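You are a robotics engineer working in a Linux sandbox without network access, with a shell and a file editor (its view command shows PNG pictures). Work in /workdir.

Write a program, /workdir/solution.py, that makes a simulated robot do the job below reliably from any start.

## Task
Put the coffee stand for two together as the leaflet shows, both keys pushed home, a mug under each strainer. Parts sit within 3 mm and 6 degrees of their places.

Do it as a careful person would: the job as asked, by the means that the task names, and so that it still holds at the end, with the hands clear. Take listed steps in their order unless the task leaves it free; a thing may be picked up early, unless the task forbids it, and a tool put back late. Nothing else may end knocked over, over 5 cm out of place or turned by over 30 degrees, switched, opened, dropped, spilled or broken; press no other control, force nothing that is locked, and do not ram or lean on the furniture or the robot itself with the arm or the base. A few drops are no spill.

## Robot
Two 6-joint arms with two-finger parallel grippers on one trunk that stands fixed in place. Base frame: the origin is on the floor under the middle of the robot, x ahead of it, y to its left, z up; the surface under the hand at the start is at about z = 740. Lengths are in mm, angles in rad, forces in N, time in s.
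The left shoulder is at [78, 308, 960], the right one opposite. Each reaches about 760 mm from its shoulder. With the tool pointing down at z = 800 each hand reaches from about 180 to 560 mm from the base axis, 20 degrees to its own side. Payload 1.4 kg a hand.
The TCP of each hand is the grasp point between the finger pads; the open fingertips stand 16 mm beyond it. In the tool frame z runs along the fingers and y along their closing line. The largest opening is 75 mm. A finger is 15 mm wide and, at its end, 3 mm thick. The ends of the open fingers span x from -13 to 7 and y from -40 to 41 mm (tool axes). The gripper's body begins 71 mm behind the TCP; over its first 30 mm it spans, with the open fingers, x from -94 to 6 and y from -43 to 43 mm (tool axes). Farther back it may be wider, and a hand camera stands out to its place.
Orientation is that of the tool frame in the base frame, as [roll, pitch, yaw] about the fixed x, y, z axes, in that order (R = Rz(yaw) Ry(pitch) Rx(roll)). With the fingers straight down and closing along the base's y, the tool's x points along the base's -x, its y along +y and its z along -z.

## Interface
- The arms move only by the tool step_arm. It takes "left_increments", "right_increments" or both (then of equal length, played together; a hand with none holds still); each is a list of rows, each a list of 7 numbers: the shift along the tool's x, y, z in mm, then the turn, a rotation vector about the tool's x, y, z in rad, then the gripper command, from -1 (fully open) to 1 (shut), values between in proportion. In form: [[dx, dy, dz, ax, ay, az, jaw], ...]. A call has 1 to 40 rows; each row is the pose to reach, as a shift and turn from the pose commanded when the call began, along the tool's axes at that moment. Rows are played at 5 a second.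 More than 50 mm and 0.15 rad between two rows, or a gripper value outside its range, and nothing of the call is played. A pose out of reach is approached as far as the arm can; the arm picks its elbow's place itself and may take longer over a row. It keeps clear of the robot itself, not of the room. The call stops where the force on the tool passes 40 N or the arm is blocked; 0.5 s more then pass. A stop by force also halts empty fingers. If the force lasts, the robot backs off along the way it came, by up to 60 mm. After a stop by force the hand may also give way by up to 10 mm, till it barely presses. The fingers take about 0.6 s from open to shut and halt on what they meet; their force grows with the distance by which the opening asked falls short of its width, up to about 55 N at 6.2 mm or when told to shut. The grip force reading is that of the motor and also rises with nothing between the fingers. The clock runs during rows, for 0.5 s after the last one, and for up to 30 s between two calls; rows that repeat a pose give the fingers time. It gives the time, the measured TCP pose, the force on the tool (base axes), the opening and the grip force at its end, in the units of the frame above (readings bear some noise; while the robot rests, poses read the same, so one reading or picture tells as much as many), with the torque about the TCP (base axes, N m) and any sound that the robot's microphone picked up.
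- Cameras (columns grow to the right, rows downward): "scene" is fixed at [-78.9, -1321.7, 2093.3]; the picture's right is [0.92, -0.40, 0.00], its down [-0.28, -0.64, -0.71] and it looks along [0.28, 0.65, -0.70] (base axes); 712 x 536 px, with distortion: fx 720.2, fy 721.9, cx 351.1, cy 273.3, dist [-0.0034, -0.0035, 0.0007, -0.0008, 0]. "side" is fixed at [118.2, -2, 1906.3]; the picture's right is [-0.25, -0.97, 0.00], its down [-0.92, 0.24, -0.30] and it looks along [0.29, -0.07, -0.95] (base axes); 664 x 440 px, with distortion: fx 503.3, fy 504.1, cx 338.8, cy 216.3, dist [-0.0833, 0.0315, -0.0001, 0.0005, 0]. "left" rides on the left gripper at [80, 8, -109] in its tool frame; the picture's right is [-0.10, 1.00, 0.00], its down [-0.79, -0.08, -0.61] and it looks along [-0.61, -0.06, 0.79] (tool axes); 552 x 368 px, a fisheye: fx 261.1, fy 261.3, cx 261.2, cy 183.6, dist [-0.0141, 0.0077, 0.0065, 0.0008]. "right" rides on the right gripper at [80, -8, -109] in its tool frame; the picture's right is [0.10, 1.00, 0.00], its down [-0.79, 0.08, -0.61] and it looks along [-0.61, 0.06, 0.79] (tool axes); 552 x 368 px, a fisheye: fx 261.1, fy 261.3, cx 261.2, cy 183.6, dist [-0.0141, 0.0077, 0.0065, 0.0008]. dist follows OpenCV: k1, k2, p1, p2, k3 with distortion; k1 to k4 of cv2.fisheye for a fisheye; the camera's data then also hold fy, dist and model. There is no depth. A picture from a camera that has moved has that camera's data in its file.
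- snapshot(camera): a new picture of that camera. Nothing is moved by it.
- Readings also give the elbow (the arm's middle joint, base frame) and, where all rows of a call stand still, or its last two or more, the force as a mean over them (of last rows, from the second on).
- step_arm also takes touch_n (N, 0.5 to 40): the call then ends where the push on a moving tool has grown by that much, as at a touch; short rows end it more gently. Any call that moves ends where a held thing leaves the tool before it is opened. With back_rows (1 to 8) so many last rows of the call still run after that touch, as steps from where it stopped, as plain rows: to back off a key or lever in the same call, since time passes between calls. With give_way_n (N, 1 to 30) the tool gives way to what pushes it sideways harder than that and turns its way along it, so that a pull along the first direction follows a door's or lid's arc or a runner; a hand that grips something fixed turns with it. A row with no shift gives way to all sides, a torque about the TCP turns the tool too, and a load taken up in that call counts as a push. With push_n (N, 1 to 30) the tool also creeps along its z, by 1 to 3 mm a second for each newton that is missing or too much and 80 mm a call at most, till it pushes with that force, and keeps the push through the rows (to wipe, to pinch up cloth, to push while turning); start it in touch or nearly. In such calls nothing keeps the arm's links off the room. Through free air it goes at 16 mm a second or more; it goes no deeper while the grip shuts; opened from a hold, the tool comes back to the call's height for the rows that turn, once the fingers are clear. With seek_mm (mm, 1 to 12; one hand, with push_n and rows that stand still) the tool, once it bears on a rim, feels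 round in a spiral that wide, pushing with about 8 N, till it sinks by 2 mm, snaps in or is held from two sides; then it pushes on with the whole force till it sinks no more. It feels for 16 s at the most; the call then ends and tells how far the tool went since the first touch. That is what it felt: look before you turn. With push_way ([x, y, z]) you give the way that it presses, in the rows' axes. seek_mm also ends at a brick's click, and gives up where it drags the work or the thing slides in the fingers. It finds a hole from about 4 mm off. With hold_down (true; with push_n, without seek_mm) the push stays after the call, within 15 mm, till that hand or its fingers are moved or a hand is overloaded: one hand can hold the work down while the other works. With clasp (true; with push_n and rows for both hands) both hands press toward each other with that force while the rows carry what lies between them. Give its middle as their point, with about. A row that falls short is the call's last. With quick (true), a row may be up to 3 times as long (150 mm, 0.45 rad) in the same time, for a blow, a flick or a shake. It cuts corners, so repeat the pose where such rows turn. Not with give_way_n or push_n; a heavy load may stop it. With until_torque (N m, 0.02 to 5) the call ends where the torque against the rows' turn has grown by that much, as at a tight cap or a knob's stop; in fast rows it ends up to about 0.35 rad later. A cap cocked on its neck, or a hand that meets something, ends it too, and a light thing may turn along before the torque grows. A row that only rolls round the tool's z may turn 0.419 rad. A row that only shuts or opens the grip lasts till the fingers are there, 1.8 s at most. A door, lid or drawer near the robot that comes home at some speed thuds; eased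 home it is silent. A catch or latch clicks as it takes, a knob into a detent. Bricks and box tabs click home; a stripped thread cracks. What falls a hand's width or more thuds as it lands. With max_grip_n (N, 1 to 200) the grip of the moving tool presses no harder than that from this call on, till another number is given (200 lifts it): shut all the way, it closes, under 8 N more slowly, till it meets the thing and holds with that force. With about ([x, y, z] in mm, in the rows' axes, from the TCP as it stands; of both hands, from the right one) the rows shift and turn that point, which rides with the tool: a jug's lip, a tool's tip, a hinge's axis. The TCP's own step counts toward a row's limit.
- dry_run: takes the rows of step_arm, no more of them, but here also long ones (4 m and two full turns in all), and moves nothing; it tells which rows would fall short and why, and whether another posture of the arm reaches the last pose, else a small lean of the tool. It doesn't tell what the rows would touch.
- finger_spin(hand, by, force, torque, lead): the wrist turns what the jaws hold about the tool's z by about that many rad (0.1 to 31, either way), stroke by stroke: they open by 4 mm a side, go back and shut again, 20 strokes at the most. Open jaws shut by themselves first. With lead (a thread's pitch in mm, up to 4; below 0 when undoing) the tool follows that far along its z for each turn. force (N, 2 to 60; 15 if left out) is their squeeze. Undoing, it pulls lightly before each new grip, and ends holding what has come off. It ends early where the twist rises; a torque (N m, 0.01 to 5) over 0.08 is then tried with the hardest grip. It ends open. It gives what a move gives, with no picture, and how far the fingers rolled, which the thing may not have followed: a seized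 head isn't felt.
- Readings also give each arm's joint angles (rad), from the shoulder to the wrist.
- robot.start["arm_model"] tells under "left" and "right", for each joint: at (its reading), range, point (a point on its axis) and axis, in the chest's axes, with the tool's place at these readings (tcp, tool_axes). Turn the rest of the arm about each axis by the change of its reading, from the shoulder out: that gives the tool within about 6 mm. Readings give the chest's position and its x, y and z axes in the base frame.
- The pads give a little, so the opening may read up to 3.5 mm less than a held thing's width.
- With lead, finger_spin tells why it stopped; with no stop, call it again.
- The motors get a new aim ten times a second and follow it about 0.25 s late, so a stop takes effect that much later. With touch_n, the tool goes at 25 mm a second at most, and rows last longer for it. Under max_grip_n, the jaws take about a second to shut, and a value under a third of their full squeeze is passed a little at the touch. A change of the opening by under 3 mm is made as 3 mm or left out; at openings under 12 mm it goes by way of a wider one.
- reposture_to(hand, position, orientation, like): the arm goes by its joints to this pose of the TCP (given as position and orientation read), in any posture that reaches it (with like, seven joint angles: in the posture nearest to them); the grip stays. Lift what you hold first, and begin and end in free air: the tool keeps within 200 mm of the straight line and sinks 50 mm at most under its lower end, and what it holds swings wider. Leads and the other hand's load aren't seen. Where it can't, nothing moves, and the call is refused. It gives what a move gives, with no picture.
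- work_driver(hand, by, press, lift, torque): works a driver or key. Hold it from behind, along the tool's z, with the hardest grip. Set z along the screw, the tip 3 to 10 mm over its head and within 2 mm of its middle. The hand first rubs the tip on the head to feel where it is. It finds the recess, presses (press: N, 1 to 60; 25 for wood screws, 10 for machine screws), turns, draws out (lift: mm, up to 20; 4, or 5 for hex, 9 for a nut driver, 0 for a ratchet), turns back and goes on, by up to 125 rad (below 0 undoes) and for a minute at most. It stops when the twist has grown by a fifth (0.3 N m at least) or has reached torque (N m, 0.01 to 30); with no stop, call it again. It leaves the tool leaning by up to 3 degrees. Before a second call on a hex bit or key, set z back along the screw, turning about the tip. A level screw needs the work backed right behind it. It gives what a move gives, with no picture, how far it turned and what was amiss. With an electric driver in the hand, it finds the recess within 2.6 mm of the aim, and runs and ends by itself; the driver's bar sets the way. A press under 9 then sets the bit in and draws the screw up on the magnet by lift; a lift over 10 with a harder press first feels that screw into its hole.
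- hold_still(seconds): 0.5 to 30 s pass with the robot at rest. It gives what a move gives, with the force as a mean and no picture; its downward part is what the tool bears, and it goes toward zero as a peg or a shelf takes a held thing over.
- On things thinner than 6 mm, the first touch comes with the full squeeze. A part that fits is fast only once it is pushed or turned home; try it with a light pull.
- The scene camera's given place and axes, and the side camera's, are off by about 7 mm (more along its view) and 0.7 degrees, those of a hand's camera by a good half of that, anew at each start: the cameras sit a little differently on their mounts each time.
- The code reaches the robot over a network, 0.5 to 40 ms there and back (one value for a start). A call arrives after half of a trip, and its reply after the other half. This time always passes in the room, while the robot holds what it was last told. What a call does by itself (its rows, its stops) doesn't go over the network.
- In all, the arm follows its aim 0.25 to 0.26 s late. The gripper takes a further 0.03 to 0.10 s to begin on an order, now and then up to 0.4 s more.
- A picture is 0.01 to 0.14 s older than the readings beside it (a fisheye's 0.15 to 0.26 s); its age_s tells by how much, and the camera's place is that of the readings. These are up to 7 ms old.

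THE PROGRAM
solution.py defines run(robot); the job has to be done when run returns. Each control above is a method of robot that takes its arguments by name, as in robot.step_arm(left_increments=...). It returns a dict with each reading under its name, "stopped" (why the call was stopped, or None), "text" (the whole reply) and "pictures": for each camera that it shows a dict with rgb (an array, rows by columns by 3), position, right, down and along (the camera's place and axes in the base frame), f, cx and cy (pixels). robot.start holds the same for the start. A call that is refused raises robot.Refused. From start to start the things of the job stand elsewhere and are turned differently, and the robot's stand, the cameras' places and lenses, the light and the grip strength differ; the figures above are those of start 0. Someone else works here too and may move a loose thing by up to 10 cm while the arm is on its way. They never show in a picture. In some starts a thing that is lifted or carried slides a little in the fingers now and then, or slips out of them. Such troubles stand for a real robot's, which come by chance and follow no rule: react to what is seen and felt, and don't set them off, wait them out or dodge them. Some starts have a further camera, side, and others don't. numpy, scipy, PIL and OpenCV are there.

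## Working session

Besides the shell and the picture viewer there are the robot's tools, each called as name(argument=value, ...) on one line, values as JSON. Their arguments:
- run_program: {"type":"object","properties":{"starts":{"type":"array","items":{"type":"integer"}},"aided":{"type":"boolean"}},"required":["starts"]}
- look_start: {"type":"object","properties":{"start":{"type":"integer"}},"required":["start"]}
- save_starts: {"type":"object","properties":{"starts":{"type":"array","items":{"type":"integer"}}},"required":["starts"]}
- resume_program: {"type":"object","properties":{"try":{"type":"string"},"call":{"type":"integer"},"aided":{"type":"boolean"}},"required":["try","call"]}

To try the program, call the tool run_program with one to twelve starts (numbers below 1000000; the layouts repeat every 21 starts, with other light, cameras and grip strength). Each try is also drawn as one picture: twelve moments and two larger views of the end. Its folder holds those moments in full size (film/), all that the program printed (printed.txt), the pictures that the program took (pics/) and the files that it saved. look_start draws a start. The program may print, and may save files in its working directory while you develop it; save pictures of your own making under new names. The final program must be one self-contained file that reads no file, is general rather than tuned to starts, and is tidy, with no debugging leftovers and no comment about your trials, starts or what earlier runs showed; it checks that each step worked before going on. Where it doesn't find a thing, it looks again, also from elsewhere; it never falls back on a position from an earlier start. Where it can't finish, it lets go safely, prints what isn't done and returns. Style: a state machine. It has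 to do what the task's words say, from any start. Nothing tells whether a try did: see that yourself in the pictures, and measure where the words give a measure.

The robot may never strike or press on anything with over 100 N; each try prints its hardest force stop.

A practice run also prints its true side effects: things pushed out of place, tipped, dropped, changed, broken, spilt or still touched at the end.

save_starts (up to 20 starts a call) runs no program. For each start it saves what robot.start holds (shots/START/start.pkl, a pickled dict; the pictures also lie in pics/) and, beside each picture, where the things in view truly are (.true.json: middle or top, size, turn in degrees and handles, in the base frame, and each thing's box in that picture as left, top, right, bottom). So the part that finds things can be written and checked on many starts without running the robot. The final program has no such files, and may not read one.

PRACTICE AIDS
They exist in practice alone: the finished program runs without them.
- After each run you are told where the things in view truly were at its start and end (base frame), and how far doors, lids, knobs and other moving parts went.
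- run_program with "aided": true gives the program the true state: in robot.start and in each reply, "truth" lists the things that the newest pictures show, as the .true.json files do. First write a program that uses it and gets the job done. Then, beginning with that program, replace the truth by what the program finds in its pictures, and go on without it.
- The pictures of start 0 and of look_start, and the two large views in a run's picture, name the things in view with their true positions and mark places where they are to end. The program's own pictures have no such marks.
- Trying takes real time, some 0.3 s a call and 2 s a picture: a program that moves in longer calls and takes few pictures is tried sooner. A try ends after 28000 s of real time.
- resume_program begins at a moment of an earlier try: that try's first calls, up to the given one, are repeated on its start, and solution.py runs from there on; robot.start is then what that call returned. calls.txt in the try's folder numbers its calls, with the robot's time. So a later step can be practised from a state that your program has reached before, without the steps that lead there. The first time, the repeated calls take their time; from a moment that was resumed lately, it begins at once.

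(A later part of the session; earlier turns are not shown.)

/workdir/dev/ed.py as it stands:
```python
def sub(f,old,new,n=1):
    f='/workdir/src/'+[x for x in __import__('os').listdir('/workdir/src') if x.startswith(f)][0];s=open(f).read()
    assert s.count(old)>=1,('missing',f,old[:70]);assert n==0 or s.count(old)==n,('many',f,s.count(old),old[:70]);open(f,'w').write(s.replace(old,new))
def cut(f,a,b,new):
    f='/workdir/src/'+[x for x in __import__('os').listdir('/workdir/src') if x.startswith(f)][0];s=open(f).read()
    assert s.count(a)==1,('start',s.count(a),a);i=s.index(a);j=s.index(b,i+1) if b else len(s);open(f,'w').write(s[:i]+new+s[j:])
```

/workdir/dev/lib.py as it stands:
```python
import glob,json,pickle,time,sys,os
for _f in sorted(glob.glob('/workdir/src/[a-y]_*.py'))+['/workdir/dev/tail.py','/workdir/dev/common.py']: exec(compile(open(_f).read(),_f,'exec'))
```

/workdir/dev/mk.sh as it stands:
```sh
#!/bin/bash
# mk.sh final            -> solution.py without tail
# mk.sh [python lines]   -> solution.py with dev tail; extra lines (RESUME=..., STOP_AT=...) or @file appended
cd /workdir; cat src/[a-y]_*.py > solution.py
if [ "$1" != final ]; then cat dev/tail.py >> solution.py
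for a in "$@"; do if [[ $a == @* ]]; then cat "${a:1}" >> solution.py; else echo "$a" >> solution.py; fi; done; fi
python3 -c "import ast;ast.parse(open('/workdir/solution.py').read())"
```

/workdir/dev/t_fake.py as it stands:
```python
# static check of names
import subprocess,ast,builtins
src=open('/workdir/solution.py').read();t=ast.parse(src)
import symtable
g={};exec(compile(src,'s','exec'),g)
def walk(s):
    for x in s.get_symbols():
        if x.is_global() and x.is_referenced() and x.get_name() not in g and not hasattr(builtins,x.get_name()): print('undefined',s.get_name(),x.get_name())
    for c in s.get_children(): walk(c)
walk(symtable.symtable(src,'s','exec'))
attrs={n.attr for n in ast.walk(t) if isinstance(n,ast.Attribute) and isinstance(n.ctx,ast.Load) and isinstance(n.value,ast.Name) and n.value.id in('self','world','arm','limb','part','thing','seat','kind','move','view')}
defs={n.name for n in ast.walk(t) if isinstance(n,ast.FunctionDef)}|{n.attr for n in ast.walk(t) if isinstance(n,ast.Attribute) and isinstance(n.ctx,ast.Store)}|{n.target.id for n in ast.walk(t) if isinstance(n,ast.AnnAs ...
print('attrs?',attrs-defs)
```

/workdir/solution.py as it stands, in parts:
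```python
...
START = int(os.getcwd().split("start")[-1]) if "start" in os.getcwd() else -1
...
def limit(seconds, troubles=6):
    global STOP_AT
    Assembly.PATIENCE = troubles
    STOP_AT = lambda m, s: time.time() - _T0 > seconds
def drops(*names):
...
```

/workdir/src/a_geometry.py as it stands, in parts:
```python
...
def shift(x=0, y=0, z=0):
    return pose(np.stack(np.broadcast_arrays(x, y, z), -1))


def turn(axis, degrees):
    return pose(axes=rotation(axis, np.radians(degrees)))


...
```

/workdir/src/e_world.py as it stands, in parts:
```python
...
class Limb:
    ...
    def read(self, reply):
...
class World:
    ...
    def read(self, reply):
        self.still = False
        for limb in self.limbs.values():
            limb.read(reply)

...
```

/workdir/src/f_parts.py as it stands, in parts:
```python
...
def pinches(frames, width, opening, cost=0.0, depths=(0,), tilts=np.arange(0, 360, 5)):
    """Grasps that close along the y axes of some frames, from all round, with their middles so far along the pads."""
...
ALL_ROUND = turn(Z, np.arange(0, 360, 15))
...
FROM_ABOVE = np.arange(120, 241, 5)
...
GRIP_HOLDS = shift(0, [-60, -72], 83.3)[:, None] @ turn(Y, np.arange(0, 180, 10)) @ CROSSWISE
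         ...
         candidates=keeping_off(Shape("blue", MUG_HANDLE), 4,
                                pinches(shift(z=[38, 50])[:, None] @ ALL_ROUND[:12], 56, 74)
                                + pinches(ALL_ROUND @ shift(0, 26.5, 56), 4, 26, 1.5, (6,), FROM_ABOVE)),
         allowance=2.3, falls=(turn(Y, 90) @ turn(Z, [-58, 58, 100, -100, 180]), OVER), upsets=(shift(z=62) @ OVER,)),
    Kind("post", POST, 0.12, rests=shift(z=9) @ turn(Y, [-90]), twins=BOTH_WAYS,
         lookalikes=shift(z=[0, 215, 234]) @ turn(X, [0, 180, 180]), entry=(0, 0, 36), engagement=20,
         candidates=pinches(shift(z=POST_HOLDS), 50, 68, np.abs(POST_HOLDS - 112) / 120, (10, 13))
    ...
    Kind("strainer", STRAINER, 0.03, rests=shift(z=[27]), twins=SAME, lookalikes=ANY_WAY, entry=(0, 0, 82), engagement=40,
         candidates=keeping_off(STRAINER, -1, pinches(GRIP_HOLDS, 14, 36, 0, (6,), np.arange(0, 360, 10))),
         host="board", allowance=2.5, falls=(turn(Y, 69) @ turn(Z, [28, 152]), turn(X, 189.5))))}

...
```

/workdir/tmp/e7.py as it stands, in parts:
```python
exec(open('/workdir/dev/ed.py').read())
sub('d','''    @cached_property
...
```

```bash
cd /workdir && cat src/e_world.py src/h_arm.py
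```

```text
# ---------------------------------------------------------------------------------------------------- world

class Thing:
    """A part of the stand or a fixture. Its status: missing, fixed, loose, held or fitted."""

    def __init__(self, name, shape, belief):
        self.name, self.shape, self.kind, self.status = name, shape, KINDS.get(name), "missing"
        self.frame, self.confirmed, self.dropped, self.looks = Frame(belief, pose(), np.zeros(6)), False, False, 0
        self.evidence = 0  # how well pictures have borne out which way it is turned
        self.hints, self.decoys = [], []  # poses near which it may well be when it is missing, and where it wasn't
        self.leads, self.searches = [], 0  # its doubtful sightings, and the looks that were taken in search of it

    def put(self, status, local, sigmas, parent=None):
        self.status = status
        self.frame.put(local, sigmas, parent, self.shape.middle)

    @property
    def pose(self):
        return self.frame.pose

    @property
    def points(self):
        return carry(self.pose, self.shape.skin[:, :3])

    @property
    def rests(self):
        return SAME if not self.kind else self.kind.landings if self.dropped else self.kind.rests

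    @property
    def lookalikes(self):
        return loft(*[self.kind.lookalikes @ upset for upset in (pose(), *self.kind.upsets * self.dropped)])

    def lose(self, *hints):
        if self.status == "loose":
            self.decoys.append(self.pose)
        self.hints, self.leads, self.status = list(hints), [], "missing"


class Limb:
    """What is known of one arm: its linkage, its camera, its fingers and what they hold."""

    def __init__(self, belief, hand, reply):
        self.hand, self.held, self.grasp = hand, None, None
        self.linkage = Linkage(belief, hand, np.zeros(6))
        self.fingers = [Thing("finger", shape, belief) for shape in FINGERS]
        self.read(reply)
        mount = inverse(self.reading) @ camera_pose(reply["pictures"][hand])
        self.camera = Frame(belief, mount, spread((3.5, 2.5, 4.5), 0.4), self.linkage)

    def read(self, reply):
        axes = Rotation.from_euler("xyz", reply[self.hand + "_orientation"]).as_matrix()
        self.reading = pose(reply[self.hand + "_position"], axes)
        self.gap = reply[self.hand + "_finger_gap"]
        self.force = np.array(reply[self.hand + "_contact_force"])
        self.linkage.moved_to(backward(self.hand, self.reading)[0])
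        for side, finger in zip(SIDES, self.fingers):
            finger.put("fixed", shift(y=side * self.gap / 2), spread(0.15, 0.1), self.linkage)

    @property
    def pose(self):
        return self.linkage.pose

    def unload(self):
        self.held, self.linkage.load = None, (0.0, np.zeros(3))

    def hand_and_load(self):
        load = [place_balls(self.held.frame.local, self.held.shape.skin)] if self.held else []
        return loft(hand_balls(self.hand, self.gap), *load)

    def balls(self, tool=None, margin=0):
        """The arm as balls, where it is or with its tool at a pose, and with a margin round all but the fingers."""
        angles = self.linkage.true_angles if tool is None else self.linkage.reach(tool)[0]
        balls = place_balls(self.linkage.stance, arm_balls(self.hand, angles, hand_balls(self.hand, self.gap)))
        balls[len(FINGER_BALLS):, 3] += margin
        return balls


@dataclass
class Sighting:
    merit: float
    pose: np.ndarray
    sigmas: np.ndarray
    fit: Fit


GOOD_FIT = 0.45
WITHIN_REACH = np.any([length(PLAN - waist[:2]) < 840 for waist in WAIST.values()], 0)
FIT_FLOOR = np.diag(spread(0.2, 0.15) ** 2)


class World:
    """The things and the arms as they are believed to be, and how pictures correct that."""

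    def __init__(self, reply):
        self.belief = Belief()
        self.limbs = {hand: Limb(self.belief, hand, reply) for hand in HANDS}
        self.cameras = {hand: limb.camera for hand, limb in self.limbs.items()}
        for name, picture in reply["pictures"].items():
            if name not in HANDS:
                self.cameras[name] = Frame(self.belief, camera_pose(picture), spread((4, 4, 7), 0.5))
        self.table, self.used = np.zeros((2, *PLAN.shape[:2]), np.uint8)  # its top, and where the things came
        self.things, self.still = [], False

    def read(self, reply):
        self.still = False
        for limb in self.limbs.values():
            limb.read(reply)

    def add(self, name, shape):
        self.things.append(Thing(name, shape, self.belief))
        return self.things[-1]

    def present(self):
        return [thing for thing in self.things if thing.status != "missing"]

    def named(self, name):
        return [thing for thing in self.things if thing.name == name]

    def missing(self):
        return [thing for thing in self.things if thing.status == "missing" and thing.shape is not LEAFLET]

    def doubtful(self):
        return [thing for thing in self.things if thing.status == "loose" and not thing.confirmed
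                and thing.shape is not LEAFLET]

    def holder(self, part):
        return next((limb for limb in self.limbs.values() if limb.held is part), None)

    def add_fixtures(self):
        """Turns the base's frame to the back, and adds the rests that the board, crest and strainers came on."""
        (base,), (leaflet,), (crest,), strainers = map(self.named, ("base", "leaflet", "crest", "strainer"))
        if (base.pose[:3, 3] - [60, 0, 0]) @ base.pose[:3, Y] < 0:
            base.frame.rename(turn(Z, 180))
        if leaflet.status == "missing":
            leaflet.put("fixed", base.pose @ shift(y=270), spread((50, 25, 0), (0, 0, 8)))
        base.status = leaflet.status = "fixed"
        fill(self.used, loft(*[thing.points for thing in self.present()]), 1)
        self.add("battens", BATTENS).put("fixed", pose(), np.zeros(6), base.frame)
        first, second = (part.pose[:3, 3] for part in strainers)
        rack = pose((first + second) / 2 - [0, 0, 27], rotation(Z, np.arctan2(*(second - first)[1::-1])))
        for name, shape, placed, parts in (("rack", RACK, rack, strainers), ("holder", HOLDER, crest.pose @ shift(z=-4), [crest])):
            fixture = self.add(name, shape)
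            fixture.put("fixed", placed, spread((4, 4, 0.5), (0.2, 0.2, 1.5)))
            for part in parts:
                part.put("loose", inverse(placed) @ part.pose, spread((1.5, 1.5, 0.5), (1, 1, 3)), fixture.frame)

    def likely_spot(self, visited):
        """Where to look next for the missing things: at hints, then at leads and round the table in turn."""
        for found, other in itertools.permutations(self.named("strainer")):
            if found.status == "loose" and other.status == "missing" and not self.named("rack"):
                other.hints = list(found.pose @ shift(ENDS * 95))
        hints, leads = [], []
        for thing in self.missing():
            thing.searches += 1
            hints += [carry(hint, [thing.shape.middle])[0] for hint in thing.hints]
            leads += [(lead.merit, carry(lead.pose, [thing.shape.middle])[0]) for lead in thing.leads]
        leads = [spot for _, spot in sorted(leads, key=lambda lead: -lead[0])] * (len(visited) % 2)
        fresh = [spot for spot in hints + leads
                 if (cdist([spot], visited) < 30).sum() <= (spot[Z] > TABLE + 60) + len(visited) // 14]
        middle = np.mean(hints[:1] or [thing.pose[:3, 3] for thing in self.present()] or [(400, 0, 0)], 0)
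        table = PLAN[cv2.erode(self.table | (length(PLAN - (450, 0)) < 200), np.ones((12, 12))) > 0]
        table = np.c_[table, np.full(len(table), TABLE + 20)]
        promise = np.minimum(cdist(table, visited).min(1), 200) - 0.25 * length((table - middle)[:, :2])
        return fresh[0] if fresh else table[promise.argmax()]

    def hold(self, limb, part, grasp):
        """Notes that a hand has shut on a part, which lines that up with the pads."""
        if self.holder(part):
            self.holder(part).unload()
        astray = to_twist(inverse(limb.pose) @ part.pose @ grasp.tools)
        local = from_twist(astray * [1, 0, 1, 0, 1, 0]) @ inverse(grasp.tools)
        limb.held, limb.grasp, limb.linkage.load = part, grasp, (part.kind.mass, carry(local, [part.shape.middle])[0])
        part.put("held", local, spread(0.5, 0.8 if part.kind.snug else 1.5), limb.linkage)

    def loosen(self, part, share=1.0):
        """Allows for a part's having slid or turned between the pads, which leave flat faces little room to tilt."""
        tilt = 0.6 if part.kind.snug else 2
        part.frame.shake(share * spread((3, 0.7, 3), (tilt, 5, tilt)), inverse(part.frame.local)[:3, 3])

    def in_plain_sight(self, view, thing):
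        """Whether most of a thing's outline should show in a view."""
        relative = inverse(view.frame.pose) @ thing.pose
        outline = thing.shape.edges[facing(thing.shape.edges, relative)[0]]
        shown = visible_edges(view, thing.shape, relative, self.blockers(view.frame)(thing), 0.05)
        return facing(shown, relative)[0].sum() > 0.5 * len(outline)

    def judge(self, view, thing, fit):
        """Confirms a loose thing that fits from near by. One that doesn't fit is doubted, and then given up."""
        close = view.fisheye and apart(thing.pose, view.frame.pose)[0] < 330 + thing.shape.radius
        if fit.quality < GOOD_FIT:
            if (close or not view.fisheye) and thing.kind and self.in_plain_sight(view, thing):
                if close or not thing.confirmed:
                    thing.lose(thing.pose)
                thing.confirmed, thing.looks = False, 0
        elif close and not thing.confirmed and fit.points > 20:
            worth = merit(view, thing.shape, thing.pose, fit, self.blockers(view.frame)(thing), 1)
            rival = self.spot(view, thing) if thing.dropped else None
            if rival and rival.merit > worth + 0.04:
                self.adopt(view, thing, rival)
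            elif worth < (0.25 if fit.quality < 0.66 else 0.06) and thing.shape is not LEAFLET:
                thing.lose()
            else:
                if thing.kind:
                    self.turn_right(view, thing)
                thing.confirmed = not thing.kind or thing.evidence > 10

    def lift(self, part):
        """How far a part has to rise to be clear of what it rests on or in."""
        raised = part.status == "loose" and part.name == "board" and part.pose[Z, 3] > TABLE + 100
        return 55 if raised else {"strainer": 84, "crest": 30}.get(part.name, 24)

    def stops(self, part):
        """Where a part can be put down for a while: a strainer or the crest in its rest, others on the table.

        One that was dropped may also be laid down there in any way in which it might have landed.
        """
        others = [thing for thing in self.present() if thing is not part and thing.status != "held"]
        own, rests = SAME[:0], part.kind.landings[len(part.kind.rests):] if part.dropped else SAME[:0]
        if part.name == "strainer":
            own = flat(self.named("rack")[0].pose @ shift(ENDS * 47.5, 0, 27)[:, None] @ ALL_ROUND)
            scene = Scene([thing for thing in others if thing.name != "rack"])
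            own = own[scene.clearance(place_balls(own, part.shape.skin)).min(1) > 4]
        elif part.name == "crest":
            own = self.named("holder")[0].pose @ shift(z=4) @ BOTH_WAYS
        else:
            rests = loft(part.kind.rests[[0] * (1 + len(rests) // 2)], rests)
        if not len(rests):
            return own
        free = self.table & cv2.dilate(self.used, np.ones((35, 35)))
        for corners in [carry(thing.pose, thing.shape.corners) for thing in others] + TRUNK.solids:
            fill(free, corners, 0)
        room = cv2.distanceTransform(free, cv2.DIST_L2, 5) * CELL
        near = np.min([length(PLAN - waist[:2]) for waist in WAIST.values()], 0) < 540
        spots = RANDOM.permutation(PLAN[(room > 40) & near])[:8000]
        rests = shift(*-carry(rests, [part.shape.middle])[:, 0, :2].T) @ rests
        stops = shift(*spots.T, TABLE) @ turn(Z, RANDOM.uniform(0, 360, len(spots))) @ RANDOM.choice(rests, len(spots))
        rows, columns = cells(carry(stops, part.shape.skin[::3, :3])).T
        return loft(own, stops[room[rows, columns].min(0) > 28][:260 + 140 * part.dropped])

    def blockers(self, camera):
        """Everything that can hide something from a camera frame, as a function of the thing that is looked at."""
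        solids, balls = self.present(), []
        extra = []
        for limb in self.limbs.values():
            if camera is limb.camera:
                solids += limb.fingers
                extra.append((PALM, limb.pose))
                balls.append(limb.balls()[-14:-3])
            else:
                balls.append(limb.balls() + [0, 0, 0, 3])
        placed = {thing: (thing.shape, thing.pose) for thing in solids}
        return lambda target: Blockers([item for thing, item in placed.items() if thing is not target] + extra,
                                       loft(*balls))

    def relative(self, view, thing):
        """A thing's pose in the camera's frame, and how a twist of it there depends on the belief."""
        placed = thing.pose
        rows = adjoint(inverse(placed)) @ (thing.frame.jacobian() - view.frame.jacobian())
        return inverse(view.frame.pose) @ placed, rows

    def observe(self, view, things):
        """Fits these things to a picture and learns from it. Gives the fits of those that should show."""
        before = self.belief.mean.copy(), self.belief.covariance.copy()
        for _ in range(3):
            blockers, camera = self.blockers(view.frame), inverse(view.frame.pose)
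            shown = {thing: visible_edges(view, thing.shape, camera @ thing.pose, blockers(thing), 3)
                     for thing in things}
            shown = {thing: edges for thing, edges in sorted(shown.items(), key=lambda item: -len(item[1]))
                     if len(edges) >= 12}
            resting = {thing: edges for thing, edges in shown.items() if thing.status != "held"}
            guessed = self.align(view, resting)
            blockers = self.blockers(view.frame)
            fits = {thing: self.measure(view, thing, blockers(thing)) for thing in shown}
            agreeing = sum(fits[thing].points for thing in resting if fits[thing].quality > GOOD_FIT)
            if not guessed or agreeing > 0.5 * sum(map(len, resting.values())):
                return fits
            self.belief.mean, self.belief.covariance = (values.copy() for values in before)
        blockers = self.blockers(view.frame)
        return {thing: self.measure(view, thing, blockers(thing)) for thing in shown if thing not in resting}

    def align(self, view, shown):
        """Where the camera's pose is still rough, matches all things at once. Tells whether it did."""
        if not shown:
            return False
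        anchor = min(shown, key=lambda thing: np.trace(self.belief.about(self.relative(view, thing)[1])[:3, :3]))
< truncated lines 287-331 >
...      likeness, sightings = view.likeness[shape.colour] * mask, []
        poses = resting(shape, thing.rests, view, likeness, self.table)
        scores = showing(view, shape, poses, likeness, 5)
        play = spread((5, 5, 5), (1, 1, 6)) if thing.name == "board" else spread((5, 5, 0.4), (0.2, 0.2, 6))
        guesses = [(placed, play, 1) for placed in distinct(shape, poses, scores, 8, 100)]
        if thing.dropped and view.fisheye and guesses:
            seeds = distinct(shape, poses, scores, 24, 40)
            guesses += [(placed, spread(4, 6), 0.9) for placed in leaning(shape, seeds, view, likeness)]
        decoys = [decoy for other in self.named(thing.name) for decoy in other.decoys if not view.fisheye]
        for placed, play, share in guesses:
            placed, fit = settle(view, shape, placed, play, blockers)
            averted = shape is LEAFLET and placed[:2, Y] @ placed[:2, 3] < 0
            if fit.quality > GOOD_FIT and not averted and all(apart(decoy, placed)[0] > 25 for decoy in decoys):
                share *= max(0.8 * thing.dropped, grounding(view, shape, placed, blockers))
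                sigmas = play * [12, 12, 1, 1, 1, 1] + thing.dropped * spread((0, 0, 3), (3, 3, 0))
                sightings.append(Sighting(share * merit(view, shape, placed, fit, blockers, mask), placed, sigmas, fit))
        for hint in thing.hints if view.fisheye else ():
            placed, fit = settle(view, shape, hint, spread((7, 7, 3), (4, 4, 8)), blockers)
            if fit.quality > GOOD_FIT and fit.points > 30 and not self.taken(thing, placed):
                worth = 0.8 * merit(view, shape, placed, fit, blockers, 1)
                sightings.append(Sighting(worth, placed, spread((9, 9, 3), 4), fit))
        best = max(sightings, key=lambda sighting: sighting.merit, default=None)
        if best and best.merit > max(0.25, 0.42 - 0.008 * thing.searches):
            return best
        thing.leads += [best] if best and best.merit > 0.15 else []
        return None

    def adopt(self, view, thing, sighting):
        """Takes a thing to lie as it was sighted, until further looks confirm that or not."""
        thing.put("loose", sighting.pose, sighting.sigmas)
        self.belief.learn(self.relative(view, thing)[1], sighting.fit.information, np.zeros(6), FIT_FLOOR)
        thing.confirmed, thing.looks, thing.evidence = False, 0, 0

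    def taken(self, thing, placed):
        """Whether another thing of the same kind is known to be at a pose."""
        return any(other.name == thing.name and other is not thing and apart(other.pose, placed)[0] < 15
                   for other in self.present())

    def turn_right(self, view, thing, trust=0):
        """Turns a thing to that one of its lookalike poses which the pictures bear out best."""
        blockers, turns = self.blockers(view.frame)(thing), thing.lookalikes
        support, edge_map = np.zeros(len(turns)), view.edge_map(3) - view.clutter
        for index, placed in enumerate(inverse(view.frame.pose) @ thing.pose @ turns):
            edges = visible_edges(view, thing.shape, placed, blockers, 0.3)
            pixels, normals, steps = view.project(edges, placed)
            support[index] = steps @ view.pick(edge_map, view.direction(normals), pixels)
        trust += thing.evidence if thing.status == "held" else min(thing.evidence, 25)
        best = support.argmax() if support.max() > support[0] + trust else 0
        if apart(turns[best], pose())[1] > 7:
            frame, thing.evidence = thing.frame, 0
            thing.put(thing.status, frame.local @ turns[best], spread((3, 3, 1), (0.5, 0.5, 4)), frame.parent)
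            self.measure(view, thing, blockers)
        thing.evidence += max(0, support[best] - support[apart(turns[best], turns)[1] > 20].max(initial=-np.inf))


def roughness(points, eye):
    """The covariance that a fit of these edge points has at best. A small thing's distance and turn show poorly."""
    middle, scatter = points.mean(0), np.cov(points.T) + np.eye(3)
    depth = 0.4 * (middle - eye) / np.sqrt(np.trace(scatter))
    floor, change = FIT_FLOOR.copy(), adjoint(pose(middle))
    floor[:3, :3] += np.outer(depth, depth)
    floor[3:, 3:] += 0.3 ** 2 * np.linalg.inv(np.trace(scatter) * np.eye(3) - scatter)
    return change @ floor @ change.T


def settle(view, shape, placed, sigmas, blockers):
    """Fits a shape near a pose, without learning from it."""
    relative, covariance = inverse(view.frame.pose) @ placed, pivoted(placed, shape.middle, sigmas)
    start = search(view, visible_edges(view, shape, relative, blockers, 3), relative, covariance)
    fit = fit_edges(view, shape, relative, covariance, blockers, start)
    return placed @ from_twist(fit.twist), fit


def merit(view, shape, placed, fit, blockers, unexplained):
    """How strongly a view bears out a fitted shape, by its edges and its colour."""
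    camera, points = view.frame.pose, carry(placed, shape.body)
    pixels = view.pixels(carry(inverse(camera), points))
    seen = view.shows(pixels) & ~blockers.hide(camera[:3, 3], points)
    if not seen.any():
        return 0
    colour = view.pick((view.likeness[shape.colour] * unexplained)[None], 0, pixels[seen]).mean()
    return np.sqrt(seen.mean()) * fit.quality * min(1, colour / (0.35 if shape is MUG else 0.6))


def grounding(view, shape, placed, blockers):
    """How much of the table's colour shows round a shape's outline."""
    relative = inverse(view.frame.pose) @ placed
    edges = visible_edges(view, shape, relative, blockers, 3)
    outline, normals, _ = view.project(edges[facing(edges, relative)[0]], relative)
    ground = view.likeness["table"] + view.likeness["teak"] * (shape is STRAINER)
    return min(1, 0.2 + view.pick(ground[None], 0, outline + 5 * normals).mean() / 0.35) if len(outline) else 0


# --------------------------------------------------------------------------------------------------- motion

LIGHT_GRIP, FULL_GRIP = 3, 200


class Trouble(Exception):
    """A step didn't work out."""


def between(start, end, shares):
    step = to_twist(inverse(start) @ end)
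    return start @ from_twist(np.multiply.outer(shares, step))


class Arm:
    """Moves one arm. Its joints are soft, so fine moves are corrected by the readings as they go."""

    def __init__(self, robot, world, hand):
        self.robot, self.world, self.hand, self.limb = robot, world, hand, world.limbs[hand]
        self.aim, self.gap, self.goal = self.limb.reading, self.limb.gap, None

    def send(self, aims, gaps=None, **options):
        """Commands these poses, and openings with them, in a row each if they allow. Tells whether all were played."""
        starts = np.concatenate([self.aim[None], aims[:-1]])
        distance, angle = apart(starts, aims)
        counts = np.maximum(distance / 48, angle / 8).astype(int) + 1
        aims = np.concatenate([between(*leg, np.arange(1, count + 1) / count) for *leg, count in zip(starts, aims, counts)])
        gaps = np.repeat(np.broadcast_to(self.gap if gaps is None else gaps, counts.shape), counts)
        rows = np.c_[to_twist(inverse(self.aim) @ aims), np.clip(1 - gaps / 37.5, -1, 1)]
        reply = self.robot.step_arm(**{self.hand + "_increments": rows.tolist()}, **options)
        self.world.read(reply)
        played = not reply["stopped"] and "as far as the arm can" not in reply["text"]
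        self.aim, self.gap, self.goal = aims[-1] if played else self.limb.reading, gaps[-1], None
        return played

    def play(self, aims):
        played = self.send(aims)
        if self.limb.held and not self.grips():
            raise Trouble(f"the {self.limb.held.name} has left the fingers")
        if not played:
            raise Trouble(f"the {self.hand} arm was stopped")

    def grips(self):
        return self.limb.gap > self.limb.grasp.widths / 2 - 1

    def rest(self):
        self.play(self.aim[None])

    def set_gap(self, gap):
        if abs(self.gap - gap) > 1.5:
            self.send(np.repeat([self.aim], 3, 0), gap, max_grip_n=FULL_GRIP)

    def close_during(self, step, gap):
        """Narrows the opening while the tool makes a step."""
        shares = np.arange(1, 15) / 14
        self.send(between(self.aim, self.aim @ step, shares), self.gap + shares * (gap - self.gap), max_grip_n=LIGHT_GRIP)

    def pinch(self, width):
        """Shuts the fingers, no harder than it takes to get them to a width, and eases off. Gives the least gap."""
        for force in (LIGHT_GRIP, 12, FULL_GRIP):
            self.send(np.repeat([self.aim], 4, 0), 0, max_grip_n=force)
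            if self.limb.gap < width:
                break
        least = self.limb.gap
        self.ease_open(12)
        return least

    def ease_open(self, by):
        """Opens the fingers bit by bit, so that nothing springs back."""
        gaps = np.repeat(self.limb.gap + np.arange(-3, by, 3.2), 3).clip(0, 75)
        self.send(np.repeat([self.aim], len(gaps), 0), gaps)

    def first_in_reach(self, *goals):
        return next((goal for goal in goals if self.limb.linkage.reach(goal)[1] > 0.03), goals[-1])

    def travel(self, goal, scene):
        """Takes the tool through free space to a pose; the closer the quarters, the slower."""
        linkage = self.limb.linkage
        angles, room = linkage.reach(goal)
        tries = ((22, np.inf), (18, 200), (12, 100), (8, 100)) if room > 0 else ()
        found = next(filter(None, (route(self.limb, scene, angles, *terms) for terms in tries)), None)
        if not found:
            raise Trouble(f"the {self.hand} arm has no free way")
        path, clearance = loft(linkage.true_angles, found[0]), found[1]
        tools = forward(self.hand, path)[0]
        distance, angle = apart(tools[:-1], tools[1:])
        effort = np.r_[0, np.cumsum(np.maximum(distance / 42, angle / 6.2) / (clearance / 24).clip(0.3, 1))]
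        marks = np.linspace(0, effort[-1], int(effort[-1]) + 2)[1:]
        aims = np.array([linkage.reading_at(angles) for angles in np.stack([np.interp(marks, effort, q) for q in path.T], 1)])
        aims = np.concatenate([between(self.aim, self.limb.reading, [0.5]), aims])
        for some in np.array_split(aims, len(aims) // 21 + 1):
            self.play(some)

    def require_near(self, goal, distance):
        """Fine moves aren't checked against the things round the arm, so they have to be small."""
        if (apart(self.limb.pose, goal) > np.array((distance, 24))).any():
            raise Trouble(f"the {self.hand} hand isn't lined up with its work")

    def nudge(self, goal, rows=1, gain=0.7):
        """Commands the step from the last goal to a new one near by, and a share of what the tool still lacked."""
        linkage, reading = self.limb.linkage, self.limb.reading
        self.require_near(goal, 70)
        start = reading if self.goal is None else between(self.goal, reading, gain)
        target = linkage.reading_at(linkage.reach(goal)[0])
        angles = backward(self.hand, self.aim @ inverse(start) @ target)[0]
        aim = forward(self.hand, angles.clip(LOWEST + 0.005, HIGHEST - 0.005))[0]
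        distance, angle = apart(self.aim, aim)
        rows = int(max(rows, distance / 15 + 1, angle / 4 + 1))
        self.play(between(self.aim, aim, np.arange(1, rows + 1) / rows))
        self.goal = target

    def settle(self, goal, within, point=(0, 0, 0), way=np.zeros(3)):
        """Corrects the tool's pose until a point that rides with it is within so many mm, or more along a way."""
        for _ in range(5):
            error = carry(self.limb.pose, [point])[0] - carry(goal, [point])[0]
            if length(error - 0.7 * way * (error @ way)) < within and apart(self.limb.pose, goal)[1] < 0.7 * within:
                break
            self.nudge(goal, 2)

    def glide(self, goal, stride=12):
        """Goes straight to a pose in short steps."""
        start = self.limb.pose
        self.require_near(goal, 140)
        count = int(apart(start, goal)[0] / stride) + 1
        for step in between(start, goal, np.arange(1, count + 1) / count):
            self.nudge(step)

    def rock(self, way, point, degrees):
        """Turns the tool about a line along a way through a point, and takes it round a small circle across that."""
        hinge, first = pose(carry(self.limb.reading, [point])[0]), unit(np.cross(way, RANDOM.normal(size=3)))
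        turned = hinge @ from_twist(np.r_[0, 0, 0, way * np.radians(degrees)]) @ inverse(hinge) @ self.aim
        circle = np.array([first, np.cross(way, first), -first, np.cross(first, way), first, 0 * way])
        self.play(pose(2.5 * circle) @ turned)

    def press(self, goal, way, point, gates=(), guided=-np.inf, end=-5, lead=11, rocking=0):
        """Creeps along a direction through a pose until something holds the tool back, and then eases off.

        Before each gate, a distance from the pose, it waits for a point that rides with the tool to come into line.
        The command runs ahead of the tool by the lead at most. Over the last guided mm the work leads the tool
        sideways, and a push from above may be firmer; held up before that, the tool rocks to and fro by ever more
        steps of so many degrees. With an end of 0, it barely touches down. Gives how far the point stopped short.
        """
        def lack():
            return carry(goal, [point])[0] - carry(self.limb.pose, [point])[0]

        def advance(stride):
            moved = max(0, least - lack() @ way)
            return least - moved, max(0, ahead + stride - 2.5 * moved)

        def most_ahead():
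            return 18 if least < guided and way @ DOWN > 0.5 else 4 if least < 3 and not end else lead

        ahead, touching, least, waits = 0, self.aim, lack() @ way, 0
        turns = [rocking * steps for steps in (-4, 3, -2, 1, 0) if rocking]
        while ahead < most_ahead() and least > end:
            if least < guided:
                goal = pose(way * (lack() @ way)) @ between(self.limb.pose, pose(-way * (lack() @ way)) @ goal, 0.7)
            short, stride = lack() @ way, 3.5
            if any(-1 < short - gate < 5 for gate in gates):
                stride = 2 * (waits > 6 or ahead > 4 or length(lack() - short * way) < 0.7)
            waits = (waits + (not stride)) * (stride < 3)
            if self.goal is not None:
                self.goal = pose(way * ((self.limb.reading - self.goal)[:3, 3] @ way)) @ self.goal
            self.nudge(pose(way * (stride - short)) @ goal, gain=0.5)
            least, ahead = advance(stride)
            while turns and ahead >= lead and least > guided:
                self.rock(way, point, turns.pop())
                least, ahead = advance(0) if least - lack() @ way > 1 else (least, ahead)
                goal = pose(way * (lack() @ way)) @ self.limb.pose
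            if ahead < 4.2:
                touching = self.aim
        self.play(between(self.aim, touching, [0.5, 1]))
        return least
```

```bash
cd /workdir && export OMP_NUM_THREADS=1 && cat > tmp/e1.py <<'EOF'
exec(open('/workdir/dev/ed.py').read())
sub('f','''                                pinches(shift(z=[38, 50])[:, None] @ ALL_ROUND[:12], 56, 74)
                                + pinches(ALL_ROUND @ shift(0, 26.5, 56), 4, 26, 1.5, (6,), FROM_ABOVE)),
''','''                                pinches(shift(z=[38, 50])[:, None] @ ALL_ROUND[:12], 56, 74)
                                + pinches(shift(z=38) @ ALL_ROUND[:12], 56, 74, 1.5, (9,), np.arange(0, 360, 10))
                                + pinches(ALL_ROUND @ shift(0, 26.5, 56), 4, 26, 1.5, (6,), FROM_ABOVE)
                                + pinches(ALL_ROUND[::2] @ shift(26, 0, 31) @ turn(X, 90), 62, 75, 4, (0,), np.arange(230, 311, 10))),
''')
sub('f','''pinches(GRIP_HOLDS, 14, 36, 0, (6,), np.arange(0, 360, 10))),''','''pinches(GRIP_HOLDS, 14, 36, 0, (6,), np.arange(0, 360, 10))
                                + pinches(GRIP_HOLDS[1], 14, 36, 2, (12.5,), np.arange(0, 360, 10))),''')
EOF
python3 tmp/e1.py; dev/mk.sh; (python3 dev/t_drydrop.py mug 18 1 > tmp/o1 2>&1 &) ; timeout 500 python3 dev/t_drydrop.py strainer 9 1; sleep 20; cat tmp/o1
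```

```text
0: start 9 landing 0 at [ 620. -249.] 23s  s:r14(21) [carry: no way on with the strainer] recover [carry: no way on with the strainer] recover [carry: no way on with the strainer] give_up | ['Not done: strainer']
1: start 10 landing 1 at [ 294. -131.] 6s  s:r14(8) D s:r14(2) | OK
2: start 10 landing 2 at [ 541. -346.] 14s  [choose: no way to bring a strainer to its place] recover [choose: no way to bring a strainer to its place] give_up | ['Not done: strainer']
3: start 5 landing 0 at [513.  41.] 15s  s:l14(25) D s:r14(11) D s:r14(2) | OK
4: start 11 landing 1 at [ 317. -630.] 9s  s:r14(13) D s:r14(7) D s:r14(2) | OK
5: start 16 landing 2 at [528. 182.] 10s  [choose: no way to bring a strainer to its place] recover [choose: no way to bring a strainer to its place] give_up | ['Not done: strainer']
6: start 9 landing 0 at [496. 306.] 5s  s:l14(12) D s:r14(2) | OK
7: start 4 landing 1 at [ 594. -115.] 4s  s:r14(11) D s:r14(2) | OK
8: start 13 landing 2 at [325. 178.] 10s  [choose: no way to bring a strainer to its place] recover [choose: no way to bring a strainer to its place] give_up | ['Not done: strainer']
0: start 9 landing 0 at [ 620. -249.] 18s  m:r56(10) H | OK
1: start 10 landing 1 at [ 294. -131.] 5s  m:l56(6) D m:r56(2) | OK
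2: start 10 landing 2 at [ 541. -346.] 4s  m:r56(15) H | OK
3: start 5 landing 3 at [ 561. -459.] 6s  m:r56(13) H | OK
4: start 4 landing 4 at [ 250. -104.] 3s  m:r56(3) | OK
5: start 17 landing 5 at [ 306. -355.] 5s  m:r56(7) D m:r56(2) | OK
6: start 0 landing 0 at [ 311. -137.] 4s  m:l56(8) H | OK
7: start 13 landing 1 at [ 457. -355.] 4s  m:r56(11) H | OK
8: start 1 landing 2 at [ 387. -278.] 5s  m:l62(14) D m:l56(2) | OK
9: start 4 landing 3 at [ 271. -260.] 2s  m:r4(7) | OK
10: start 5 landing 4 at [ 315. -290.] 2s  m:r56(2) | OK
11: start 2 landing 5 at [320. 410.] 6s  m:l56(6) D m:r56(2) | OK
12: start 16 landing 0 at [ 417. -344.] 5s  m:r56(9) H | OK
13: start 7 landing 1 at [247. -65.] 1s  m:r56(6) | OK
14: start 7 landing 2 at [251.  55.] 4s  m:r56(11) H | OK
15: start 5 landing 3 at [ 431. -513.] 4s  m:r56(10) D m:r56(2) | OK
16: start 2 landing 4 at [270. 389.] 5s  m:l56(6) D m:l56(2) | OK
17: start 11 landing 5 at [ 254. -542.] 6s  m:r56(8) H | OK
```

```bash
cd /workdir && export OMP_NUM_THREADS=1 && grep -n "STRAINER\|^DISH\|^MUG\|^CREST\|^RACK\|^HOLDER" -A3 src/b_shapes.py | head -70; grep -n "FINGER_BALLS" -B1 -A6 src/b_shapes.py | head -60; ONLY=2,5,8 python3 dev/t_drydrop.py strainer 9 1
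```

```text
185:CREST = Shape(
186-    "red", [loft(*[box((-x, x), (-4, 4), [z]) for x, z in ((40, 12), (40, 37.5), (26, 56.3), (1, 64))]),
187-            loft(oblong(8.8, 3, 0), oblong(10, 4, 1.5), oblong(10, 4, 12))])
188:DISH = Shape("clay", [loft(circle(33.6, 0), circle(35, 16))], [Bore(circle(31.5, 16), (0, 0, -12), through=False)])
189:MUG_HANDLE = [ball((x, 0, z), 2.8) for x, z in ((27, 51), (43.2, 49.5), (47, 42.8), (46, 22.2), (27, 13.8))]
190:MUG = Shape(
191-    "blue", [loft(circle(27.7, 0.5), circle(27.7, 60)), loft(*map(circle, (28.1, 28.4, 28, 27.1), (59.8, 60.6, 61.4, 62))),
192-             *map(loft, MUG_HANDLE, MUG_HANDLE[1:])],
193-    [Bore(circle(25, 62), (0, 0, -59), through=False)])
194:STRAINER = Shape(
195-    "white", [loft(circle(42, 70), circle(42, 74)), rod((0, -50.5, 83.3), (0, -87, 83.3), 6.9, 16)],
196-    [Bore(circle(32, 74), (0, 0, -4), through=False)],
197-    [loft(*[circle(r, z, corners=20) for r, z in ((33, 70), (25.5, 27), (10.5, 0))])])
198:RACK = Shape(
199-    "table", [], [Bore(circle(37, 97, side * 47.5), (0, 0, -12)) for side in SIDES],
200-    [box((-98, 98), (-47, 47), (85, 97)), box((-98, -86), (-47, 47), (0, 85)), box((86, 98), (-47, 47), (0, 85))])
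201:HOLDER = Shape("table", [], [], [box((-45, 45), (5, 15), (0, 20)), box((-45, 45), (-15, -5), (0, 20)),
202-                                 box((-56, 56), (-15, 15), (0, 3.5))])
203-BATTENS = Shape("table", [], [], [box(x, (105, 205), (0, 10.5)) for x in ((-105, -95), (-18, 18), (95, 105))])
204-LEAFLET = Shape("white", [carry(shift(z=4.5) @ turn(X, 59), box((-210, 210), (0, 297), (-2, 0)))])
231-
232:FINGER_BALLS = loft(*map(finger_balls, SIDES))
233-HAND_BALLS = loft(
234-    *[string([x, -28, -86], [x, 28, -86], 17, 4) for x in (-78, -44, -10)],
235-    string([-44, 0, -112], [-44, 0, -170], 33, 3), string([0, 0, -115], [60, 0, -117], 8, 4))
236-CAMERA_BALL = {"left": [86, 8, -117, 18], "right": [86, -8, -117, 18]}
237-
238-
--
240-    """The gripper, for each opening, as balls in the tool's frame; its fingers come first."""
241:    balls = loft(FINGER_BALLS, HAND_BALLS, CAMERA_BALL[hand])
242-    outward = np.zeros_like(balls)
243:    outward[:len(FINGER_BALLS), Y] = np.sign(FINGER_BALLS[:, Y]) / 2
244-    return balls + np.multiply.outer(gap, outward)
245-
246-
247-def link_balls(points, directions):
248-    """The arm from its shoulder to its wrist as balls, given the joints' points and axes."""
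249-    shoulder, elbow, pitch, wrist = np.moveaxis(points[..., 1:5, :], -2, 0)
    left no IK, best room -1.00 [-1.   -0.75 -0.87]
    right 107 w14 tcp [  0. -66.  72.] z [ 0.45  0.21 -0.87] J [ -4.  60.  67.  27.  14. -25.] room 0.70 clear 2.0 (0, 0) fing14 table
    right 107 w14 tcp [ -2. -68.  71.] z [ 0.37 -0.01 -0.93] J [  1.  65.  56.  37.  -1. -24.] room 0.35 clear -0.4 (0, 0) fing14 table
    right 107 w14 tcp [ -2. -66.  72.] z [ 0.51  0.06 -0.86] J [ -0.  56.  76.  17.   4. -25.] room 0.99 clear -1.3 (0, 0) fing14 table
2: start 10 landing 2 at [ 541. -346.] 22s  [choose: no way to bring a strainer to its place] recover [choose: no way to bring a strainer to its place] give_up | ['Not done: strainer']
    left 317 w14 tcp [ -0. -76.  71.] z [ 0.01  0.   -1.  ] J [-17.  50.  83.  46.   0. -28.] room 0.48 clear 5.0 (0, 0) fing14 table
    left 317 w14 tcp [ -0. -78.  72.] z [ 0.18  0.04 -0.98] J [-19.  43.  97.  31.   5. -30.] room 0.72 clear 3.9 (0, 0) fing14 table
    left 317 w14 tcp [ -0. -80.  73.] z [ 0.34  0.07 -0.94] J [-21.  37. 109.  17.  11. -31.] room 0.96 clear 2.8 (0, 0) fing14 table
    right 577 w14 tcp [ -0. -83.  76.] z [ 0.64  0.13 -0.76] J [ 56.  68.  55.  26. -27.  37.] room 0.39 clear 1.2 (0, 0) fing14 table
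    right 577 w14 tcp [ -0. -84.  78.] z [ 0.76  0.15 -0.64] J [ 58.  63.  70.   7. -34.  34.] room 0.92 clear 0.6 (0, 0) fing14 table
    right 577 w14 tcp [ -1. -81.  75.] z [ 0.47  0.23 -0.85] J [ 52.  68.  52.  31. -13.  41.] room 0.27 clear -1.4 (0, 0) fing14 table
5: start 16 landing 2 at [528. 182.] 11s  [choose: no way to bring a strainer to its place] recover [choose: no way to bring a strainer to its place] give_up | ['Not done: strainer']
    left 641 w14 tcp [ -0. -73.  71.] z [ 0.   -0.01 -1.  ] J [  -1.   13.  148.   18.   -0. -113.] room 0.08 clear 5.0 (0, 0) fing14 table
    left 641 w14 tcp [ -0. -76.  71.] z [ 0.   -0.01 -1.  ] J [-18.  20. 137.  22.  -0.  49.] room 0.66 clear 5.0 (0, 0) fing14 table
    left 641 w14 tcp [ -0. -75.  71.] z [ 0.07 -0.17 -0.98] J [   7.   14.  152.   11.  -10. -106.] room 0.21 clear 4.4 (0, 0) fing14 table
    right 115 w14 tcp [ -2. -66.  72.] z [-0.04  0.52 -0.86] J [ 66.  69.  50.  33.  14. -44.] room 0.22 clear -1.3 (0, 0) fing14 table
    right 115 w14 tcp [ -4. -68.  72.] z [ 0.19  0.43 -0.88] J [ 71.  70.  48.  34.  -2. -42.] room 0.19 clear -3.5 (0, 0) fing14 table
    right 115 w14 tcp [ -4. -66.  73.] z [ 0.11  0.57 -0.81] J [ 68.  62.  67.  16.   6. -44.] room 0.73 clear -4.4 (0, 0) fing14 table
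8: start 13 landing 2 at [325. 178.] 8s  [choose: no way to bring a strainer to its place] recover [choose: no way to bring a strainer to its place] give_up | ['Not done: strainer']
```

```bash
cd /workdir && export OMP_NUM_THREADS=1 && cat > tmp/e1.py <<'EOF'
exec(open('/workdir/dev/ed.py').read())
sub('f','''                                + pinches(GRIP_HOLDS[1], 14, 36, 2, (12.5,), np.arange(0, 360, 10))),''','''                                + pinches(GRIP_HOLDS[1], 14, 36, 2, (12.5,), np.arange(0, 360, 10))
                                + pinches(shift(z=36) @ ALL_ROUND[:12:2], 57, 75, 5, (6,), np.arange(-100, 101, 10))),''')
EOF
python3 tmp/e1.py; dev/mk.sh; (for p in dish post; do python3 dev/t_drydrop.py $p 8 1; done > tmp/o1 2>&1 &) ; timeout 500 python3 dev/t_drydrop.py strainer 12 1; timeout 200 python3 dev/t_drydrop.py crest 8 1; sleep 5; cat tmp/o1
```

```text
0: start 9 landing 0 at [ 620. -249.] 10s  s:r57(20) H | OK
1: start 10 landing 1 at [ 294. -131.] 8s  s:r14(8) D s:r14(2) | OK
2: start 10 landing 2 at [ 541. -346.] 4s  s:r57(17) H | OK
3: start 5 landing 0 at [513.  41.] 14s  s:l14(24) D s:r14(10) D s:r14(2) | OK
4: start 11 landing 1 at [ 317. -630.] 4s  s:r57(17) H | OK
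5: start 16 landing 2 at [528. 182.] 4s  s:l57(17) H | OK
6: start 9 landing 0 at [496. 306.] 5s  s:l14(12) D s:r14(2) | OK
7: start 4 landing 1 at [ 594. -115.] 5s  s:r14(11) D s:r14(2) | OK
8: start 13 landing 2 at [325. 178.] 5s  s:l57(17) H | OK
9: start 15 landing 0 at [367. 161.] 4s  s:r57(18) H | OK
10: start 11 landing 1 at [ 282. -167.] 6s  s:r57(22) H | OK
11: start 7 landing 2 at [ 269. -103.] 4s  s:r57(17) H | OK
0: start 9 landing 0 at [ 620. -249.] 8s  [choose: no way to bring a crest to its place] recover [choose: no way to bring a crest to its place] give_up | ['Not done: crest']
1: start 10 landing 0 at [ 365. -114.] 3s  c:r64(25) H | OK
2: start 5 landing 0 at [ 401. -449.] 3s  c:r64(21) H | OK
3: start 8 landing 0 at [489. -18.] 7s  c:l64(32) H H | OK
4: start 15 landing 0 at [256.  24.] 3s  c:r64(18) H | OK
5: start 18 landing 0 at [265. 119.] 2s  c:l64(25) H | OK
6: start 4 landing 0 at [344.  36.] 2s  c:r64(21) H | OK
7: start 11 landing 0 at [317. -25.] 2s  c:l64(20) H | OK
0: start 9 landing 0 at [294. -31.] 13s  d:l69(15) H | OK
1: start 10 landing 0 at [304. 345.] 6s  d:l69(15) H | OK
2: start 5 landing 0 at [ 541. -496.] 15s  d:r69(20) H D d:r70(2) | OK
3: start 2 landing 0 at [ 561. -259.] 5s  d:r69(16) H | OK
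4: start 4 landing 0 at [ 250. -104.] 7s  d:l69(15) H | OK
5: start 17 landing 0 at [ 306. -355.] 21s  d:r69(19) H D d:r70(2) | OK
6: start 0 landing 0 at [ 311. -137.] 6s  d:l69(15) H | OK
7: start 13 landing 0 at [343. 121.] 6s  d:l69(15) H | OK
0: start 9 landing 0 at [345. 260.] 6s  p:l18(2) | OK
1: start 10 landing 0 at [304. 345.] 5s  p:l18(2) | OK
2: start 5 landing 0 at [489.  32.] 8s  p:l18(6) D p:r18(2) | OK
3: start 2 landing 0 at [ 353. -239.] 1s  p:r18(3) | OK
4: start 16 landing 0 at [ 269. -303.] 5s  p:r18(8) D p:r18(2) | OK
```

```bash
cd /workdir && export OMP_NUM_THREADS=1 && cat tmp/o1 | tail -4; (timeout 550 python3 dev/t_dry.py 6 5 > tmp/o2 2>&1 &); timeout 100 python3 dev/t_fake.py 2>&1 | grep -v "undefined top" | tail -5; timeout 400 python3 dev/t_dry.py 11 0 2>&1 | tail; sleep 30; cat tmp/o2
```

```text
4: start 16 landing 0 at [ 269. -303.] 5s  p:r18(8) D p:r18(2) | OK
5: start 16 landing 0 at [475. 185.] 7s  p:l18(6) D p:l18(2) | OK
6: start 11 landing 0 at [550. -34.] 6s  p:r18(6) D p:l18(2) | OK
7: start 7 landing 0 at [ 325. -209.] 2s  p:r18(2) | OK
attrs? set()
11 86s 668c 167l  dish:r70(3) dish:r70(2) mug:r56(2) mug:r56(2) key:r24(17) set_down post:r50(8) set_down post:r50(3) post:l50(12) hand_over board:r40(4) key:r18(3) drive key:l18(8) set_down key:r18(3) drive inspect crest:r8(27) strainer:r14(4) strainer:r14(6) set_down strainer:r14(2) inspect | 
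0 51s 740c 176l  dish:r70(2) dish:r4(9) mug:r56(2) mug:r56(6) set_down mug:l56(2) board:r65(16) set_down post:l50(9) set_down post:l50(2) post:l50(8) set_down post:l50(3) board:r40(5) key:l18(5) drive key:l18(11) set_down key:r24(6) drive inspect crest:l8(4) strainer:r14(6) set_down strainer:r14(2) strainer:r14(6) set_down strainer:r14(2) inspect | 
6 74s 650c 163l  dish:l70(2) dish:l70(3) mug:l56(2) mug:l4(6) post:l50(5) post:l50(9) set_down post:l50(4) board:l40(2) key:l24(7) drive key:l24(12) set_down key:l18(3) drive inspect crest:l8(3) strainer:l14(7) set_down strainer:r14(2) strainer:l14(20) set_down strainer:l14(2) inspect | 
5 37s 720c 173l  dish:r70(2) dish:r70(2) mug:r56(2) mug:r4(6) board:r40(13) set_down post:l50(3) post:l50(9) hand_over board:r40(4) key:l18(4) drive key:l18(11) set_down key:r24(6) drive inspect crest:l8(17) hand_over hand_over strainer:r14(6) set_down strainer:r14(2) strainer:r14(6) set_down strainer:r14(2) inspect | 
```

```bash
cd /workdir && cp -r src src_bak8 && cat > tmp/x21.py <<'EOF'
limit(5400,12)
if START==40: drops('dish','post')
if START==41: drops('mug')
if START==43: drops('board')
if START==44: drops('key','strainer')
if START==45: drops('mug','crest')
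EOF
dev/mk.sh @tmp/x21.py && tail -8 solution.py
```

```text
        return _play(arm, aims)
    Arm.play = play
limit(5400,12)
if START==40: drops('dish','post')
if START==41: drops('mug')
if START==43: drops('board')
if START==44: drops('key','strainer')
if START==45: drops('mug','crest')
```

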